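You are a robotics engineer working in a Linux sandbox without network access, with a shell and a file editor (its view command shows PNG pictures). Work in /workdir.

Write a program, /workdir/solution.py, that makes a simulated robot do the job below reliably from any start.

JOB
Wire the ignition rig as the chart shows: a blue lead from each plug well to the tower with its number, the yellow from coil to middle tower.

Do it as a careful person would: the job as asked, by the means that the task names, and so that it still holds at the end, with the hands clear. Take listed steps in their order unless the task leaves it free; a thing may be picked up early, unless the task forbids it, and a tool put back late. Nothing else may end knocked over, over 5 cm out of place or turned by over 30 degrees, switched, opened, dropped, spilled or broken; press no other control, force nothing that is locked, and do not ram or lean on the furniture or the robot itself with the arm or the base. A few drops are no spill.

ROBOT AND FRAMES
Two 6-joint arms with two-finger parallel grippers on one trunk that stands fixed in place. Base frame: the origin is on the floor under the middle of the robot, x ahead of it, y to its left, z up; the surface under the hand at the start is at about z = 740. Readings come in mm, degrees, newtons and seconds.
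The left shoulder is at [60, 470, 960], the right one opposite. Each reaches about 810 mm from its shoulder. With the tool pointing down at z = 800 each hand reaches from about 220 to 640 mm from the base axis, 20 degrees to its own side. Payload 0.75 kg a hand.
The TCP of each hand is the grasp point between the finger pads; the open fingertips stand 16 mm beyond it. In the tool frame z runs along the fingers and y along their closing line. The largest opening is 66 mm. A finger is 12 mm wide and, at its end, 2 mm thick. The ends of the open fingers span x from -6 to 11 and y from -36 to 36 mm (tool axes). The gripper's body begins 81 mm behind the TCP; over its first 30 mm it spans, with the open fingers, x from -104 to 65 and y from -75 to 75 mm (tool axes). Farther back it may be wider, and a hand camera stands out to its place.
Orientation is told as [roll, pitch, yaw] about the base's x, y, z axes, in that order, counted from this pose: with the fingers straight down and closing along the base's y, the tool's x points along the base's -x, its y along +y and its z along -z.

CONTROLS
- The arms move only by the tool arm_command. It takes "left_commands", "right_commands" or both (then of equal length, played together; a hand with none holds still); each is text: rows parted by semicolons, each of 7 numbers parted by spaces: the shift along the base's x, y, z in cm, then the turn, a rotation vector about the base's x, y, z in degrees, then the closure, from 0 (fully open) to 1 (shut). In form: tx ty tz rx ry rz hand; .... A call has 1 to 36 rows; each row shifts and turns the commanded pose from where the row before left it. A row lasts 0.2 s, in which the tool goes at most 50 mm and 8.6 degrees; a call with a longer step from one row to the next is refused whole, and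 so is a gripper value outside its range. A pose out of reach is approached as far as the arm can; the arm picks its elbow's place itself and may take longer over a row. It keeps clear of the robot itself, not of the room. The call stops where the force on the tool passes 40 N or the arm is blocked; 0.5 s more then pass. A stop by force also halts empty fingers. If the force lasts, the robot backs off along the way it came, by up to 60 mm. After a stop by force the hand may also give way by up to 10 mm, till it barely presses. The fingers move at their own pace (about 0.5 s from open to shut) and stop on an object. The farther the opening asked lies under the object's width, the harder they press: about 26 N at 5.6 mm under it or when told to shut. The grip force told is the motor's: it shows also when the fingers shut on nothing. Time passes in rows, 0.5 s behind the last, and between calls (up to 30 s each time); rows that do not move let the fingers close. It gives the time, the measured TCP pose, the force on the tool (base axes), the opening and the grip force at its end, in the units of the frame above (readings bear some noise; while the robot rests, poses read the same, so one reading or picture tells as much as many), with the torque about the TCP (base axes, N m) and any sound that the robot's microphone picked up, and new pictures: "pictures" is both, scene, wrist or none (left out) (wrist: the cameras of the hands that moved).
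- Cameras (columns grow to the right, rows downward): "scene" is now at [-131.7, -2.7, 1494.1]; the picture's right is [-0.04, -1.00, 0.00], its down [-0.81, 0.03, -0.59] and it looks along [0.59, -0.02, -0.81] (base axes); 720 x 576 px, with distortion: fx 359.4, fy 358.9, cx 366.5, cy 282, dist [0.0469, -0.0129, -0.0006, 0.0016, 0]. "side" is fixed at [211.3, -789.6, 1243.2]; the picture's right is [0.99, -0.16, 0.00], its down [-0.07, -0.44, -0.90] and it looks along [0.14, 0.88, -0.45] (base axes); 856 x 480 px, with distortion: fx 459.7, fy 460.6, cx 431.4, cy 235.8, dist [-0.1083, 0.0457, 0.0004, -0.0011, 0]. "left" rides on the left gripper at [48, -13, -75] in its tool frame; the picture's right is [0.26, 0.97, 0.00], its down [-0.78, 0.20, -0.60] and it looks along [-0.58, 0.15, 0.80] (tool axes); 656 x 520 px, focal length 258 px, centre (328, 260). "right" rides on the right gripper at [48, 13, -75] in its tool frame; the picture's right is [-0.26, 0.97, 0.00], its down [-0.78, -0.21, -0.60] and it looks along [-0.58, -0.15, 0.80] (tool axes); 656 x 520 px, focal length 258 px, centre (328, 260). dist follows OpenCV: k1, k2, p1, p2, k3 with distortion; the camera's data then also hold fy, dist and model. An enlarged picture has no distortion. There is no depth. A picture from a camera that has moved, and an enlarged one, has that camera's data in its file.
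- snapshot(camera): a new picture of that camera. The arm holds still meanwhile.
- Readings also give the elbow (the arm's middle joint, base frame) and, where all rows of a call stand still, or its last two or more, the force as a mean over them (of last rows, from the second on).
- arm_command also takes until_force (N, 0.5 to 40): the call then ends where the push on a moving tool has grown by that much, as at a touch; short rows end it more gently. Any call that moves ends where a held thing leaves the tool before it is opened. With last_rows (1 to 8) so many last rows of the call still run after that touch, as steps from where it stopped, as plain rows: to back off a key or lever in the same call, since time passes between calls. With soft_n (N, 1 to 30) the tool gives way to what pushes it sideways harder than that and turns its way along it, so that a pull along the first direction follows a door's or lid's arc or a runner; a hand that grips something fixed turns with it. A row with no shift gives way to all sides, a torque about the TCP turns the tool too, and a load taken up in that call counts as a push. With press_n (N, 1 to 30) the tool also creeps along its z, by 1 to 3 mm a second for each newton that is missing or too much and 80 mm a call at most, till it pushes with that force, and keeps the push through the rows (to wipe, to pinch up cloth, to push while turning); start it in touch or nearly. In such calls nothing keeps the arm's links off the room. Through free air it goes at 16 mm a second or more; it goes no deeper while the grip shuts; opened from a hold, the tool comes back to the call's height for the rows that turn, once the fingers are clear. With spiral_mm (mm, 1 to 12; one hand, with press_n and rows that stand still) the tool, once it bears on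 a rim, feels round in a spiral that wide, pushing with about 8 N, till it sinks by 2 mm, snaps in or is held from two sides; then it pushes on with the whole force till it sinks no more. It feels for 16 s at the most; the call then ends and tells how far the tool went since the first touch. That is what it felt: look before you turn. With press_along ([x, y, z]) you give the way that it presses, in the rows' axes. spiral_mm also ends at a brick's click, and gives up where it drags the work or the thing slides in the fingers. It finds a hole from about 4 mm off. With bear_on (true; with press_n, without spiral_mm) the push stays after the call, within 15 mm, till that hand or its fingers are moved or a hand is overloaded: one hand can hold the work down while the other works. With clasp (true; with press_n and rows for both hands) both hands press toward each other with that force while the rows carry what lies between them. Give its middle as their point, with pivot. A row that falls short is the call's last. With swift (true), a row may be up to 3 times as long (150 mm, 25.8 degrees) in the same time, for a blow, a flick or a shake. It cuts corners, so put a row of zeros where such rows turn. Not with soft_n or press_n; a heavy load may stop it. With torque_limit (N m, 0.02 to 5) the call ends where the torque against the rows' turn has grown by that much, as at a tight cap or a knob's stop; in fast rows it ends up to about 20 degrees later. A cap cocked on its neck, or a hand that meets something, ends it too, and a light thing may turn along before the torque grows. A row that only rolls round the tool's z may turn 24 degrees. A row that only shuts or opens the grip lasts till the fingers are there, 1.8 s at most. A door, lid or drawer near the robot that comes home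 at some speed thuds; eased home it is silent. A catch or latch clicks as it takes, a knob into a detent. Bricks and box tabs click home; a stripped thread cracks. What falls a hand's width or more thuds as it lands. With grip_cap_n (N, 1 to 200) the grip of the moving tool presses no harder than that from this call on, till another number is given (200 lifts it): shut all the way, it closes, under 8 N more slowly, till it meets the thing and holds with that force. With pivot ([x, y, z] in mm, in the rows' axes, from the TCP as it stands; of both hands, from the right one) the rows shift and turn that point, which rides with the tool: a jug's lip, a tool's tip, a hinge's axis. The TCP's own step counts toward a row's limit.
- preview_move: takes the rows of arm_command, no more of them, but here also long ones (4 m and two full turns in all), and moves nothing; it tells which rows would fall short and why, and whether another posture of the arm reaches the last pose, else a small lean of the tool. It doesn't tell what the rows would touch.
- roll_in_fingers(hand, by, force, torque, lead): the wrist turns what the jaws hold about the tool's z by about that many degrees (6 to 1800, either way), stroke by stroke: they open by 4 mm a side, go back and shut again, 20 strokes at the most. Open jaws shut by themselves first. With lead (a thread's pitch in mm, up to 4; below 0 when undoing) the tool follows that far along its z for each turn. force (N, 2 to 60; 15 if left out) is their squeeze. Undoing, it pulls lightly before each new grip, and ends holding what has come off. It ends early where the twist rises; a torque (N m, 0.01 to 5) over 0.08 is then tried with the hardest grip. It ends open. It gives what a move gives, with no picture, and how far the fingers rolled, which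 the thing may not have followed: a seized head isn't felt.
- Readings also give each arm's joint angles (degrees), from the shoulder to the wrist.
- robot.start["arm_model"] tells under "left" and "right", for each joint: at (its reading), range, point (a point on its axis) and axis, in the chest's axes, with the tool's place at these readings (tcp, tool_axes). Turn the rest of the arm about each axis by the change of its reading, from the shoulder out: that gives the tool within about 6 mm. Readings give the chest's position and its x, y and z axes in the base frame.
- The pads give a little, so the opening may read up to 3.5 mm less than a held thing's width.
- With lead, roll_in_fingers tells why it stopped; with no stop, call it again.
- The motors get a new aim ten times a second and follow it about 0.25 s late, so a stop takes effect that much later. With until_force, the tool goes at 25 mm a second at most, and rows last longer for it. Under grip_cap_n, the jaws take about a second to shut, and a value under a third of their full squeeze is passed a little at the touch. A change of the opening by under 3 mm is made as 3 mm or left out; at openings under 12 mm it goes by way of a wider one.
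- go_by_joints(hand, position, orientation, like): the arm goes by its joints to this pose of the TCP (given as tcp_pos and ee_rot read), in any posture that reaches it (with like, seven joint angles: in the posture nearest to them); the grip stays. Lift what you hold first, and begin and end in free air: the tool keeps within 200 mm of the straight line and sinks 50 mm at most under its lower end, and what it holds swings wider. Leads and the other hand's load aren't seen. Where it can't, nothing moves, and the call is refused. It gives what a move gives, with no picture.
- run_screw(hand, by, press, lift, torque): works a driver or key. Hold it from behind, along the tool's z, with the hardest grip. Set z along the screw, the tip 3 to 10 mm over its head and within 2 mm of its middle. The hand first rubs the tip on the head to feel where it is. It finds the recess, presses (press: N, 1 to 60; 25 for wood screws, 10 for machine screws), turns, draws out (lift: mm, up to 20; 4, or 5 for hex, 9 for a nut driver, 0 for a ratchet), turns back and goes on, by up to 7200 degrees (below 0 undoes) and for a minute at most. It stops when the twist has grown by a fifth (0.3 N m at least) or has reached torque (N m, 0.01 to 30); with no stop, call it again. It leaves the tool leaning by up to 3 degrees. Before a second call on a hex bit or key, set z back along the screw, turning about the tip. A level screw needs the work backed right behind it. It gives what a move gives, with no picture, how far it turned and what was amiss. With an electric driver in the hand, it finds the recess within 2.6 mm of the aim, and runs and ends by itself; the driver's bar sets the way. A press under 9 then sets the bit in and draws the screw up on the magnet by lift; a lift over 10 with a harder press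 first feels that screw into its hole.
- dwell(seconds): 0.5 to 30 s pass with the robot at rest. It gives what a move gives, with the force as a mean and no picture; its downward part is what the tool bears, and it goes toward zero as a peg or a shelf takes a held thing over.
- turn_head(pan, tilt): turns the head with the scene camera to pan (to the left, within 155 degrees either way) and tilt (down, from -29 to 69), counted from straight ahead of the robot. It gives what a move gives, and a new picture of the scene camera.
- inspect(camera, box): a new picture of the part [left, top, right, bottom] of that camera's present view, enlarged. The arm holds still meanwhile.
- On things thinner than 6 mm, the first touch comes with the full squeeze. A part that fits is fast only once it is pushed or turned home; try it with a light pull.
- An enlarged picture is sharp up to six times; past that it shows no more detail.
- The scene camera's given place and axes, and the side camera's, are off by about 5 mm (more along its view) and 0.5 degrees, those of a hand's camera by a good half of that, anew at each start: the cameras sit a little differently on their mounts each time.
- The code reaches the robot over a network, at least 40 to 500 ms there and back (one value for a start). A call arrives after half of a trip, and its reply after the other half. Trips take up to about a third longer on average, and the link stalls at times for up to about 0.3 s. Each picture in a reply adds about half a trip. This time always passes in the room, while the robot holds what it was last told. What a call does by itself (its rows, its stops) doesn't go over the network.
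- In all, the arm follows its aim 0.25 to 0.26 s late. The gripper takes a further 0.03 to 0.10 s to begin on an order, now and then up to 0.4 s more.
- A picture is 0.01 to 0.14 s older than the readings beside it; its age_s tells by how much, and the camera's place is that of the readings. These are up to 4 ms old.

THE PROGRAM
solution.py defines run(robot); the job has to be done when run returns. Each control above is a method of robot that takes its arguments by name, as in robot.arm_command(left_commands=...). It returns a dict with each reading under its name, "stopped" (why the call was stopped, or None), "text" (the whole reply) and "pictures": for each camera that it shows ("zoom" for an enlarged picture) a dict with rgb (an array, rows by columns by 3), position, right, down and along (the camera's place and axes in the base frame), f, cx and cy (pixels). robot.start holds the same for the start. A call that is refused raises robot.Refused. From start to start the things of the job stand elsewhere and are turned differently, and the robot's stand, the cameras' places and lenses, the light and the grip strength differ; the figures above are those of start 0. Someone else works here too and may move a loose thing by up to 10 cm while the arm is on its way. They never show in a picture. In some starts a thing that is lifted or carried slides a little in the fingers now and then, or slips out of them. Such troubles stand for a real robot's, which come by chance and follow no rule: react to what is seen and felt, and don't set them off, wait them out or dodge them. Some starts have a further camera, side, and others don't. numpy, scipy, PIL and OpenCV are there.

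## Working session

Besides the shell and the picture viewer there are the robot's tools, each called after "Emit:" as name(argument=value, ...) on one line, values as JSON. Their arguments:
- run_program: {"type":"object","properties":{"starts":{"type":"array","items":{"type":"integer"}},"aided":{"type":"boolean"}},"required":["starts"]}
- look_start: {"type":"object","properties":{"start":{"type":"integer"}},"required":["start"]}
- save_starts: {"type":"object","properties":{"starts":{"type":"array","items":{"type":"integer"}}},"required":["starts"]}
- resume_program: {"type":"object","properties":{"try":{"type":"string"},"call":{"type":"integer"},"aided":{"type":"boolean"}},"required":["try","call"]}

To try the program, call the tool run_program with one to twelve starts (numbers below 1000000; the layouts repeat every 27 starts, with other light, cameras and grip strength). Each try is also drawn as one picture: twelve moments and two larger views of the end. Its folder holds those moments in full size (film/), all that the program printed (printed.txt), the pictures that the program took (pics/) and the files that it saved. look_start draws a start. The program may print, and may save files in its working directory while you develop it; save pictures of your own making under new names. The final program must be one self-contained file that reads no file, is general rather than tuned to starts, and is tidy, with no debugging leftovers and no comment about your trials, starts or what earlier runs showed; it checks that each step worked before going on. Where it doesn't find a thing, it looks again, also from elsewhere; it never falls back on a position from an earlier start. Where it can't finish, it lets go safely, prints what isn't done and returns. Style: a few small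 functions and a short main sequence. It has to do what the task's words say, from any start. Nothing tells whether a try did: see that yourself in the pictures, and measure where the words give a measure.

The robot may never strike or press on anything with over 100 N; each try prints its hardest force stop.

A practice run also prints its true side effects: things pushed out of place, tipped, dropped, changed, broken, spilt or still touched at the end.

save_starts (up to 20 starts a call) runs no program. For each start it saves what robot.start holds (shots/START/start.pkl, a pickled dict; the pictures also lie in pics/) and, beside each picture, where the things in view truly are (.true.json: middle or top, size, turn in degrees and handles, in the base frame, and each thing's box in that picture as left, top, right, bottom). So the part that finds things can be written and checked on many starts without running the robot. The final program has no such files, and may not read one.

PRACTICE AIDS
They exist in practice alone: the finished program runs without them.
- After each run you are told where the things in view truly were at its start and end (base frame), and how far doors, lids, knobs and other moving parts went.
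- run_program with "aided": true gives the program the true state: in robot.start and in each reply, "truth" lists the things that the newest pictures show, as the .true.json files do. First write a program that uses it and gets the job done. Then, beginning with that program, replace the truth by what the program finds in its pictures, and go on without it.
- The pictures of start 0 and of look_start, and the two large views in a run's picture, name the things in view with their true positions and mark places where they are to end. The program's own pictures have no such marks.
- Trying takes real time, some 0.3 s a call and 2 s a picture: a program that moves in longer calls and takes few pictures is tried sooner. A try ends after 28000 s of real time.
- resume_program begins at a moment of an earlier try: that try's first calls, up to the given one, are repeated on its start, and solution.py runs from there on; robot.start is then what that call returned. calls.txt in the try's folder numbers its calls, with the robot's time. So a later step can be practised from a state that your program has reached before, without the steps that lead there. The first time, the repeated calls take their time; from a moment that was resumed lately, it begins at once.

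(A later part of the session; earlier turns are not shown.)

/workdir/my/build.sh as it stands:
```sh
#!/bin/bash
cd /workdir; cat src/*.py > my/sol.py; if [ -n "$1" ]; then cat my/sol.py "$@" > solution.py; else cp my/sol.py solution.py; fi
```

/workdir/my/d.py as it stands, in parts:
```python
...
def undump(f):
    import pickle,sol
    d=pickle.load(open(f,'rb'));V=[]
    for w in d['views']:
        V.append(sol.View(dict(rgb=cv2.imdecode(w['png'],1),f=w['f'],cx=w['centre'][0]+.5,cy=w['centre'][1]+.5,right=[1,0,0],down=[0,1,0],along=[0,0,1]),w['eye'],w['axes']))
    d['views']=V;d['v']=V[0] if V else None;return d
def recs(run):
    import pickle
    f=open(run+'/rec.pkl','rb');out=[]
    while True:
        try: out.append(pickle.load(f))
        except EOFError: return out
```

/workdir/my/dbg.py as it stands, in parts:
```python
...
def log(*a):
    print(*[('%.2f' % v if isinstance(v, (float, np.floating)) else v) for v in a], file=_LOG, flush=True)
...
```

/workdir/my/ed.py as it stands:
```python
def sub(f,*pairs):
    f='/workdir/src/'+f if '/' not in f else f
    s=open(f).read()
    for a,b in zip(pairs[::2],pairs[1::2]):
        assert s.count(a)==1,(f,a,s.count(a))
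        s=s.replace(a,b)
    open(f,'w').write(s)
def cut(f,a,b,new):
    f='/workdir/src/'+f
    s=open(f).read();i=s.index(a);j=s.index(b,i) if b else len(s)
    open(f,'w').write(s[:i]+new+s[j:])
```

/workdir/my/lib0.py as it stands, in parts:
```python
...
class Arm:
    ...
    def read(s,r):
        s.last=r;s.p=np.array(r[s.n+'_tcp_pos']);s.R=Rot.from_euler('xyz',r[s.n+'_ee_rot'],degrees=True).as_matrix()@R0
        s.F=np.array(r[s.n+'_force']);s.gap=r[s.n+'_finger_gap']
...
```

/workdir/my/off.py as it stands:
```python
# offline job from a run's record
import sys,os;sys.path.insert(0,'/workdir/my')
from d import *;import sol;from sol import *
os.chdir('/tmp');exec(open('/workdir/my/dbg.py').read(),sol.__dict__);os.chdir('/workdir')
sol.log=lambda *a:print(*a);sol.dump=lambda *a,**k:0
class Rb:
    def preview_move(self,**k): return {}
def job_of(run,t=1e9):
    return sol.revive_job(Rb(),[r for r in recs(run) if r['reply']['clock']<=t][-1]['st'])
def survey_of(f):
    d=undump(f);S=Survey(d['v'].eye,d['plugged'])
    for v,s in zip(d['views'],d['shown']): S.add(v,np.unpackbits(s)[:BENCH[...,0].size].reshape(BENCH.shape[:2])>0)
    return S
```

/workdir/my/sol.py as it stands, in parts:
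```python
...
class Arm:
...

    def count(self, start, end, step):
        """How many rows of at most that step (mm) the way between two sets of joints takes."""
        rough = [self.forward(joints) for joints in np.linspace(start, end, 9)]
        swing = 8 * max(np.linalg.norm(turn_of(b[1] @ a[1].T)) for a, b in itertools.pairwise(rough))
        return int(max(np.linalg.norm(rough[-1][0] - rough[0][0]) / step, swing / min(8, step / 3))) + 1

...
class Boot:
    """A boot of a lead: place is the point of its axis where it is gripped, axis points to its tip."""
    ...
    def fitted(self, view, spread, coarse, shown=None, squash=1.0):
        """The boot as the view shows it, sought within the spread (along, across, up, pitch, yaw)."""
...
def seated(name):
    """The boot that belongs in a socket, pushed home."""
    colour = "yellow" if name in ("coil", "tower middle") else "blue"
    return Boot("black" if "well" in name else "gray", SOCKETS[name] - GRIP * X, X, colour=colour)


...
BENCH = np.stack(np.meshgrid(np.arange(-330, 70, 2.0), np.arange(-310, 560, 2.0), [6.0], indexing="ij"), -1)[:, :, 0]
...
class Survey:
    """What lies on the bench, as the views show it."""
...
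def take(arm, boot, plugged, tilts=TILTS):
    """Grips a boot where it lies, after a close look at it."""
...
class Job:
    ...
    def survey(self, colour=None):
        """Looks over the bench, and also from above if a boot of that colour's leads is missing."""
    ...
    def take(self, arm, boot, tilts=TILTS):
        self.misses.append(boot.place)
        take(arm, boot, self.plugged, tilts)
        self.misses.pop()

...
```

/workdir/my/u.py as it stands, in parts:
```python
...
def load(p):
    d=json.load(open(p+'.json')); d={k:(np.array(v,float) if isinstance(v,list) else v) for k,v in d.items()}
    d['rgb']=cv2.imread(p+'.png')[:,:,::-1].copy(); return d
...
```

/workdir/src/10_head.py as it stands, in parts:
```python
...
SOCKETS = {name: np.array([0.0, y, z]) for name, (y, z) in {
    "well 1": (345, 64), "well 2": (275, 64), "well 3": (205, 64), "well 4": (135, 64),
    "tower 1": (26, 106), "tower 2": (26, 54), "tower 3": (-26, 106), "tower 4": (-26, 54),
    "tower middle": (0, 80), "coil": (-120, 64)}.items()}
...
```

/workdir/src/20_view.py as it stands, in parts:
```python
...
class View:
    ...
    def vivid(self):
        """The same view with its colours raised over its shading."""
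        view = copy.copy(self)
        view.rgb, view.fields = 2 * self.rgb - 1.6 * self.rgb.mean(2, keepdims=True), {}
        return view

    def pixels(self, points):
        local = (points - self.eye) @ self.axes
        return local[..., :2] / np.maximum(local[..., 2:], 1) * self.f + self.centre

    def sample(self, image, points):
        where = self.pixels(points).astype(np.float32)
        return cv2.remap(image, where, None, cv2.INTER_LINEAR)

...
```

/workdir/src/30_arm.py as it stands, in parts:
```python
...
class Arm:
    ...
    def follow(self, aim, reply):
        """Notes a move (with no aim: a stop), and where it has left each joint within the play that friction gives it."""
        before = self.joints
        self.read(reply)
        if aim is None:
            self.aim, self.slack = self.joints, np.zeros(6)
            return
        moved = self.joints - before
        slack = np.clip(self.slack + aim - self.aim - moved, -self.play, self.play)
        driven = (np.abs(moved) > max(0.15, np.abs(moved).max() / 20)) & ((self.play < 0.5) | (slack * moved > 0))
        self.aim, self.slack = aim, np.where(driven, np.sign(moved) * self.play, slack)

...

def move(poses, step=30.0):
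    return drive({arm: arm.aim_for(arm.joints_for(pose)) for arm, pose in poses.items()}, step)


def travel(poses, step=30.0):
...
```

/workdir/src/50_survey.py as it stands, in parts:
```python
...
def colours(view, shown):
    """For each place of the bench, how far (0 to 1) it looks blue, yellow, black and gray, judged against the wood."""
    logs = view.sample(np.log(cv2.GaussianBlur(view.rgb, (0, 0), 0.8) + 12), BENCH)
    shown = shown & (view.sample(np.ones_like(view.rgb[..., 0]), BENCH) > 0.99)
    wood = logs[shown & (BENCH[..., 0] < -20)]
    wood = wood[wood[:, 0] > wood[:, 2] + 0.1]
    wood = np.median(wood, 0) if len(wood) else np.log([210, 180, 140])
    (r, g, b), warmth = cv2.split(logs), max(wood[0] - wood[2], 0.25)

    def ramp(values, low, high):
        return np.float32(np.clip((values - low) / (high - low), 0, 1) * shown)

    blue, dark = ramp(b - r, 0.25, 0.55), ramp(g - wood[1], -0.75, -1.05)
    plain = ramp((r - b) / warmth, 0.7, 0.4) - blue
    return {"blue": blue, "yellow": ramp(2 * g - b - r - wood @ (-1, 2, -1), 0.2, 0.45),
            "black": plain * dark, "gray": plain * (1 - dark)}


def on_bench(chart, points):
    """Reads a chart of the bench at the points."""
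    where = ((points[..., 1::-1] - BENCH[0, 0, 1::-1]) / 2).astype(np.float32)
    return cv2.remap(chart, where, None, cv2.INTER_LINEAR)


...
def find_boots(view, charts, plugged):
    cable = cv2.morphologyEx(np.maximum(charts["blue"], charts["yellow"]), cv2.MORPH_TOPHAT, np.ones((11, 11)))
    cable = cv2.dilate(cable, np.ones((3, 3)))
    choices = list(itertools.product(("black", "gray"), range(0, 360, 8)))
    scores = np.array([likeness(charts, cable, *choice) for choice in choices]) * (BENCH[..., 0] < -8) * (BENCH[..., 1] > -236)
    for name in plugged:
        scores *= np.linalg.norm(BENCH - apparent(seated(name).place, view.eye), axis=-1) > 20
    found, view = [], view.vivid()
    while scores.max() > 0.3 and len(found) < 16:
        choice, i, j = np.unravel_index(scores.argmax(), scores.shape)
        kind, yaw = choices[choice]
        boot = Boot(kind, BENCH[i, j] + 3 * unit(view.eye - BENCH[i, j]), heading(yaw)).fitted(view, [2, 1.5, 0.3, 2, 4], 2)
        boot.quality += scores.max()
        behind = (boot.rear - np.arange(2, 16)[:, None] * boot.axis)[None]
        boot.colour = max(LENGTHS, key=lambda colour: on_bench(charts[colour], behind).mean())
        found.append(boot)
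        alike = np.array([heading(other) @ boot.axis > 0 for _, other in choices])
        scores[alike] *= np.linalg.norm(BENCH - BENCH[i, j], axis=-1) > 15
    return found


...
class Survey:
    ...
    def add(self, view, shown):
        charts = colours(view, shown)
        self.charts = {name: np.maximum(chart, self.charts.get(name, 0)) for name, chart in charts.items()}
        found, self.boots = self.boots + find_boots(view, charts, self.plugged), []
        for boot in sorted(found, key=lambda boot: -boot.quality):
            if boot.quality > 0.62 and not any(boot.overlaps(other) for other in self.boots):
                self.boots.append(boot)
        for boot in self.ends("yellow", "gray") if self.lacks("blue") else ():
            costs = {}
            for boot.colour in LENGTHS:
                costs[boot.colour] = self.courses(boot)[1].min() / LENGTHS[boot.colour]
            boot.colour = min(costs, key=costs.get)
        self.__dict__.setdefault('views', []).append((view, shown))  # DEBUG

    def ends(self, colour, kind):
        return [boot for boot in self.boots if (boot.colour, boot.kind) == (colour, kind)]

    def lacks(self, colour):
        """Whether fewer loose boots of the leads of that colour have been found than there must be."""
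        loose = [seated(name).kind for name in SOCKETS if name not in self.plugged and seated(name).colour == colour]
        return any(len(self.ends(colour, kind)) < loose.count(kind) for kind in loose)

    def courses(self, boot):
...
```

```bash
cd /workdir && python3 - <<'E'
import sys;sys.path.insert(0,'my')
from d import *
import glob,collections
R=recs('runs/024_start35');base=set(R[5]['reply'])
for r in R:
    t=r['reply']['clock']
    if 603<t<613 or 270<t<277: print('%.1f'%t,r['moved'],{k:v for k,v in r['reply'].items() if k not in base},np.array(r['reply']['left_tcp_pos']),np.array(r['reply']['left_joint angles']),r['st']['left']['aim']-r['st']['left']['joints'],r['reply']['right_finger_gap'],r['reply']['right_tcp_pos'][2])
C=collections.Counter()
for run in sorted(glob.glob('runs/02[234]_*')):
    R=recs(run);out=[]
    for s in ('left','right'):
        L=np.array([r['st'][s]['aim']-r['st'][s]['joints'] for r in R if s in r['st']]);T=[r['reply']['clock'] for r in R if s in r['st']]
        m=np.array([np.median(L[i:i+25],0) for i in range(0,len(L)-25,25)]);out.append(np.abs(m)[:,[0,2,3,4,5]].max(0))
    print(run[5:],*out)
    for r in R: C.update(k for k in r['reply'] if k not in base)
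print(C)
E
```

```text
271.4 ['left', 'right'] {"right joints allow a turn about the tool's z of": [20.0, -320.0]} [285.2  38.1 794.6] [ 65.5  52.8   0.   59.3  -7.3  87.5 157.6] [-0.2 -2.7  0.5  1.3 -1.9 -0.7] 10.1 805.0
272.9 ['left', 'right'] {"right joints allow a turn about the tool's z of": [20.0, -320.0]} [282.3  34.  867.9] [ 65.8  46.8   0.   56.   -6.8  95.7 156.2] [-0.2 -3.   0.9  1.2 -2.  -0.5] 10.1 868.5
274.2 ['left', 'right'] {"right joints allow a turn about the tool's z of": [20.0, -320.0]} [265.4  37.9 870.5] [ 67.   43.7   0.   61.1  -5.9  93.4 157.5] [-0.2 -2.9  1.9  1.3 -2.5 -0.4] 10.1 870.1
276.0 ['left', 'right'] {"right joints allow a turn about the tool's z of": [20.0, -320.0], 'stopped in row 6 (right hand)': 'the held thing left the tool; the commanded pose is now the measured one'} [263.3  39.3 800.4] [ 67.1  48.3   0.   66.4  -5.7  83.  158.6] [0. 0. 0. 0. 0. 0.] 0.0 794.2
603.5 ['right'] {'left_mean force': [-3.34, 2.54, 3.12], 'right_mean force': [-0.85, -0.32, 1.07], "right joints allow a turn about the tool's z of": [20.0, -320.0]} [390.8 239.6 757.7] [ 41.5  38.8   0.   95.8 -15.5  60.5 142.6] [ 0.1  1.2 -0.  -0.7 -0.5  0.7] 10.1 758.9
605.2 ['left', 'right'] {"right joints allow a turn about the tool's z of": [30.0, -320.0]} [393.8 229.4 801.8] [ 42.2  34.8   0.   92.7 -14.3  67.8 141. ] [ 0.6 -1.5  0.5 -0.7 -0.7  0.9] 10.1 803.3
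606.7 ['left', 'right'] {"right joints allow a turn about the tool's z of": [30.0, -310.0]} [390.7 225.  865.3] [ 42.8  28.2   0.   90.2 -13.3  76.5 138.7] [ 0.5 -2.1  1.  -0.8 -0.8  0.8] 10.1 867.5
609.4 ['left', 'right'] {"right joints allow a turn about the tool's z of": [20.0, -330.0]} [221.7 226.2 929. ] [ 61.9   4.2   0.  112.9  -8.1  79.8 155.1] [ 0.7 -1.4  2.1 -0.1 -0.8  0.7] 10.1 927.0
612.8 ['right', 'left'] {"right joints allow a turn about the tool's z of": [120.0, -230.0]} [398.6 189.3 914.7] [ 46.7  18.    0.   95.6 -17.5  63.9  79.3] [ 0.5 -0.4  2.2 -2.5 -2.6  1.9] 10.1 913.8
022_start1 [1.4 3.4 3.5 4.8 3. ] [1.1 3.5 2.9 2.  3. ]
022_start13 [0.9 2.8 0.6 4.8 1.7] [1.2 2.1 1.6 1.7 1.8]
022_start5 [0.8 2.2 1.6 1.4 1.6] [1.4 1.4 1.1 1.8 1. ]
022_start6 [1.  3.  1.4 1.8 1.5] [0.5 3.4 1.3 1.3 1.2]
023_start27 [0.9 2.5 1.4 2.2 1.6] [1.2 2.9 0.9 2.1 1.7]
023_start31 [0.7 2.9 1.2 1.6 1. ] [1.1 3.  1.3 1.9 1.7]
023_start34 [1.  5.3 1.4 2.8 1.1] [0.6 1.9 0.9 1.1 1.1]
023_start36 [0.9 4.7 1.1 2.1 1.4] [0.5 1.8 1.9 1.6 2.3]
023_start39 [0.8 2.7 1.3 1.6 1.3] [0.6 2.5 2.6 1.3 2.7]
023_start40 [1.  2.9 1.2 1.7 1.6] [0.6 2.  1.6 1.6 1.5]
024_start28 [1.8 4.  2.4 1.9 2.2] [0.6 1.8 0.9 1.3 0.8]
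024_start29 [1.4 2.9 1.1 1.9 1.3] [0.6 1.3 0.8 1.2 1.1]
024_start32 [0.6 2.4 1.5 1.7 1.7] [0.7 2.9 1.2 1.7 1.1]
024_start33 [1.3 2.5 1.  2.4 0.8] [0.4 2.1 1.2 1.2 1.1]
024_start35 [1.  3.7 2.5 3.6 2.3] [0.7 1.7 1.7 3.2 1.5]
024_start37 [0.7 3.3 1.  1.7 1.2] [0.6 2.4 0.7 1.1 1. ]
024_start38 [0.7 3.4 1.4 1.7 1.7] [0.6 2.5 1.4 1.  1.5]
024_start57 [1.3 4.  1.3 1.9 1.7] [0.5 1.7 1.7 1.3 1.8]
Counter({"right joints allow a turn about the tool's z of": 5223, 'left_mean force': 993, 'right_mean force': 993, 'stops so far': 338, 'heard': 162, 'stopped in row 6 (left hand)': 2, 'left hand out of reach, approached as far as the arm can': 2, 'stopped in row 19 (right hand)': 1, 'stopped in row 6 (right hand)': 1, 'stopped in row 3 (left hand)': 1, 'right hand out of reach, approached as far as the arm can': 1})
```

```bash
cd /workdir && python3 - <<'E'
import sys;sys.path.insert(0,'my')
from ed import *
sub('30_arm.py','''        driven = (np.abs(moved) > max(0.15, np.abs(moved).max() / 20)) & ((self.play < 0.5) | (slack * moved > 0))
''','''        short = (np.abs(moved) > 0.6) & (np.abs(moved).max() < 8)
        driven = (np.abs(moved) > max(0.15, np.abs(moved).max() / 20)) & ((self.play < 0.5) | (slack * moved > 0) | short)
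''','''def move(poses, step=30.0):
''','''def move(poses, step=30.0):
    for arm in poses:
        arm.aim = arm.joints + arm.slack
''')
E
my/build.sh my/dbg.py; cat > my/t22.py <<'E'
import sys;sys.path.insert(0,'/workdir/my')
from d import *;from sol import *
import glob
for run in sorted(glob.glob('runs/0[12][0-9]_*')):
    F=sorted(glob.glob(run+'/*survey.pkl'))
    if not F or run<'runs/019': continue
    d=undump(F[0]);
    if 'shown' not in d: continue
    out={'black':[],'gray':[],'wood':[],'blue':[],'yellow':[]}
    for v,s in list(zip(d['views'],d['shown']))[:2]:
        sh=np.unpackbits(s)[:BENCH[...,0].size].reshape(BENCH.shape[:2])>0
        o=v.sample(v.rgb,BENCH);ok=sh&(v.sample(np.ones_like(v.rgb[...,0]),BENCH)>.99)&(BENCH[...,0]<-20)&(BENCH[...,1]>-220)&(BENCH[...,0]>-290)
        out['wood'].append(np.median(o[ok],0));hi=np.percentile(o[ok][:,2],98)
        for b in d['boots']:
            u=v.pixels(b['place'])
            if b['quality']>.8 and 10<u[0]<700 and 10<u[1]<560:
                out[b['kind']].append(v.sample(v.rgb,(b['place']+np.arange(-8,16,2)[:,None]*b['axis'])[None])[0].mean(0))
                out[b['colour']].append(v.sample(v.rgb,(b['rear']-np.arange(4,14,2)[:,None]*b['axis'])[None])[0].mean(0))
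    print(run[5:].ljust(12),*[k[:3]+' '+(str(np.median(o,0).astype(int)) if o else '-') for k,o in out.items()],'hi',int(hi))
E
python3 my/t22.py
```

```text
019_start11  bla [59 59 59] gra [155 158 160] woo [202 185 159] blu [ 84 139 198] yel [231 221 134] hi 195
019_start3   bla [52 48 45] gra [143 142 139] woo [194 171 134] blu [ 71 120 182] yel [230 215  94] hi 177
019_start8   bla [48 45 45] gra [137 136 141] woo [198 173 139] blu [ 58 102 178] yel [243 224  86] hi 186
022_start1   bla [50 47 46] gra [139 139 140] woo [200 180 144] blu [ 66 114 190] yel [242 236 113] hi 192
022_start13  bla [49 49 48] gra [140 144 148] woo [207 184 147] blu [ 57 107 188] yel [253 242  95] hi 199
022_start5   bla [40 41 40] gra [118 128 130] woo [174 162 124] blu [ 51  99 174] yel [219 220  78] hi 178
022_start6   bla [54 49 46] gra [150 144 141] woo [214 181 138] blu [ 75 122 192] yel [254 233  89] hi 189
023_start27  bla [43 42 39] gra [123 125 122] woo [187 163 121] blu [ 55 100 167] yel [233 215  71] hi 174
023_start31  bla [49 49 50] gra [141 146 151] woo [203 181 147] blu [ 61 113 192] yel [252 237  95] hi 194
023_start34  bla - gra [163 154 143] woo [221 190 143] blu [ 83 132 195] yel [254 235 106] hi 191
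023_start36  bla [57 55 55] gra [154 154 159] woo [208 185 153] blu [ 73 125 201] yel [248 231 110] hi 201
023_start39  bla [50 48 45] gra [138 138 137] woo [197 175 137] blu [ 60 107 178] yel [237 221  86] hi 183
023_start40  bla [48 44 40] gra [137 135 129] woo [197 171 127] blu [ 52  94 160] yel [248 230  89] hi 177
024_start28  bla [82 75 68] gra [189 180 172] woo [248 215 174] blu [103 161 200] yel - hi 214
024_start29  bla [49 46 45] gra [132 130 131] woo [191 168 133] blu [ 66 112 180] yel [226 210  83] hi 178
024_start32  bla [46 46 48] gra [133 136 144] woo [200 177 145] blu [ 55 102 184] yel [245 226  83] hi 194
024_start33  bla [47 43 37] gra [129 125 114] woo [190 162 116] blu [ 62 105 164] yel [233 211  74] hi 163
024_start35  bla - gra [210 208 200] woo [254 250 199] blu [107 174 250] yel [254 254 134] hi 248
024_start37  bla [50 47 47] gra [135 136 139] woo [196 174 139] blu [ 59 104 178] yel [239 222  83] hi 190
024_start38  bla [54 49 48] gra [153 148 148] woo [213 183 145] blu [ 67 112 187] yel [254 237  97] hi 192
024_start57  bla [48 43 36] gra [138 132 121] woo [201 168 117] blu [ 62 104 164] yel [247 220  71] hi 168
```

Emit:
save_starts(starts=[54,55,56,58,59,60,61,62,63,64,65,66,67,81,82,83,84,85,86,87])

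```text
shots/54: start.pkl, pics/000_scene.true.json, pics/000_right.true.json, pics/000_left.true.json, pics/000_side.true.json
shots/55: start.pkl, pics/000_scene.true.json, pics/000_right.true.json, pics/000_left.true.json, pics/000_side.true.json
shots/56: start.pkl, pics/000_scene.true.json, pics/000_right.true.json, pics/000_left.true.json, pics/000_side.true.json
shots/58: start.pkl, pics/000_scene.true.json, pics/000_right.true.json, pics/000_left.true.json, pics/000_side.true.json
shots/59: start.pkl, pics/000_scene.true.json, pics/000_right.true.json, pics/000_left.true.json, pics/000_side.true.json
shots/60: start.pkl, pics/000_scene.true.json, pics/000_right.true.json, pics/000_left.true.json, pics/000_side.true.json
shots/61: start.pkl, pics/000_scene.true.json, pics/000_right.true.json, pics/000_left.true.json, pics/000_side.true.json
shots/62: start.pkl, pics/000_scene.true.json, pics/000_right.true.json, pics/000_left.true.json, pics/000_side.true.json
shots/63: start.pkl, pics/000_scene.true.json, pics/000_right.true.json, pics/000_left.true.json, pics/000_side.true.json
shots/64: start.pkl, pics/000_scene.true.json, pics/000_right.true.json, pics/000_left.true.json, pics/000_side.true.json
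shots/65: start.pkl, pics/000_scene.true.json, pics/000_right.true.json, pics/000_left.true.json, pics/000_side.true.json
shots/66: start.pkl, pics/000_scene.true.json, pics/000_right.true.json, pics/000_left.true.json, pics/000_side.true.json
shots/67: start.pkl, pics/000_scene.true.json, pics/000_right.true.json, pics/000_left.true.json, pics/000_side.true.json
shots/81: start.pkl, pics/000_scene.true.json, pics/000_right.true.json, pics/000_left.true.json, pics/000_side.true.json
shots/82: start.pkl, pics/000_scene.true.json, pics/000_right.true.json, pics/000_left.true.json, pics/000_side.true.json
shots/83: start.pkl, pics/000_scene.true.json, pics/000_right.true.json, pics/000_left.true.json, pics/000_side.true.json
shots/84: start.pkl, pics/000_scene.true.json, pics/000_right.true.json, pics/000_left.true.json, pics/000_side.true.json
shots/85: start.pkl, pics/000_scene.true.json, pics/000_right.true.json, pics/000_left.true.json, pics/000_side.true.json
shots/86: start.pkl, pics/000_scene.true.json, pics/000_right.true.json, pics/000_left.true.json, pics/000_side.true.json
shots/87: start.pkl, pics/000_scene.true.json, pics/000_right.true.json, pics/000_left.true.json, pics/000_side.true.json
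```

```bash
cd /workdir; grep -n 'short = \|arm.aim = arm.joints + arm.slack' src/30_arm.py
cat > my/t23.py <<'E'
import sys,glob,pickle,numpy as np
out=[]
for f in glob.glob('/workdir/shots/*/start.pkl'):
    s=pickle.load(open(f,'rb'));n=int(f.split('/')[-2]);p=s['pictures']['scene'];im=np.array(p['rgb'],float)
    G=np.array([(x,y,740) for x in range(260,440,6) for y in range(-250,300,10)],float)
    L=(G-p['position'])@np.array([p['right'],p['down'],p['along']]).T;u=(L[:,:2]/L[:,2:]*p['f']+(p['cx'],p['cy'])).astype(int)
    out.append((n,np.median(im[u[:,1],u[:,0]],0).astype(int)))
for n,c in sorted(out,key=lambda o:o[1][1]): print(n,'(%d)'%(n%27),c,end='; ')
E
python3 my/t23.py
```

```text
55:        short = (np.abs(moved) > 0.6) & (np.abs(moved).max() < 8)
206:        arm.aim = arm.joints + arm.slack
65 (11) [169 141 111]; 12 (12) [177 153 118]; 9 (9) [169 154 125]; 8 (8) [183 156 124]; 59 (5) [191 156 115]; 5 (5) [173 163 126]; 0 (0) [192 165 123]; 83 (2) [195 169 131]; 10 (10) [196 169 130]; 56 (2) [201 170 135]; 55 (1) [188 170 136]; 62 (8) [202 172 130]; 3 (3) [194 173 138]; 61 (7) [196 174 144]; 64 (10) [202 176 130]; 11 (11) [191 176 154]; 66 (12) [200 176 136]; 6 (6) [209 178 137]; 67 (13) [198 179 146]; 4 (4) [216 179 136]; 82 (1) [202 181 139]; 13 (13) [205 182 146]; 7 (7) [208 182 138]; 58 (4) [200 183 158]; 85 (4) [222 185 142]; 1 (1) [202 185 150]; 60 (6) [208 186 149]; 54 (0) [208 188 157]; 84 (3) [212 192 156]; 87 (6) [221 193 151]; 63 (9) [212 196 168]; 2 (2) [226 198 147]; 86 (5) [229 200 157]; 81 (0) [223 204 166]; 
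```

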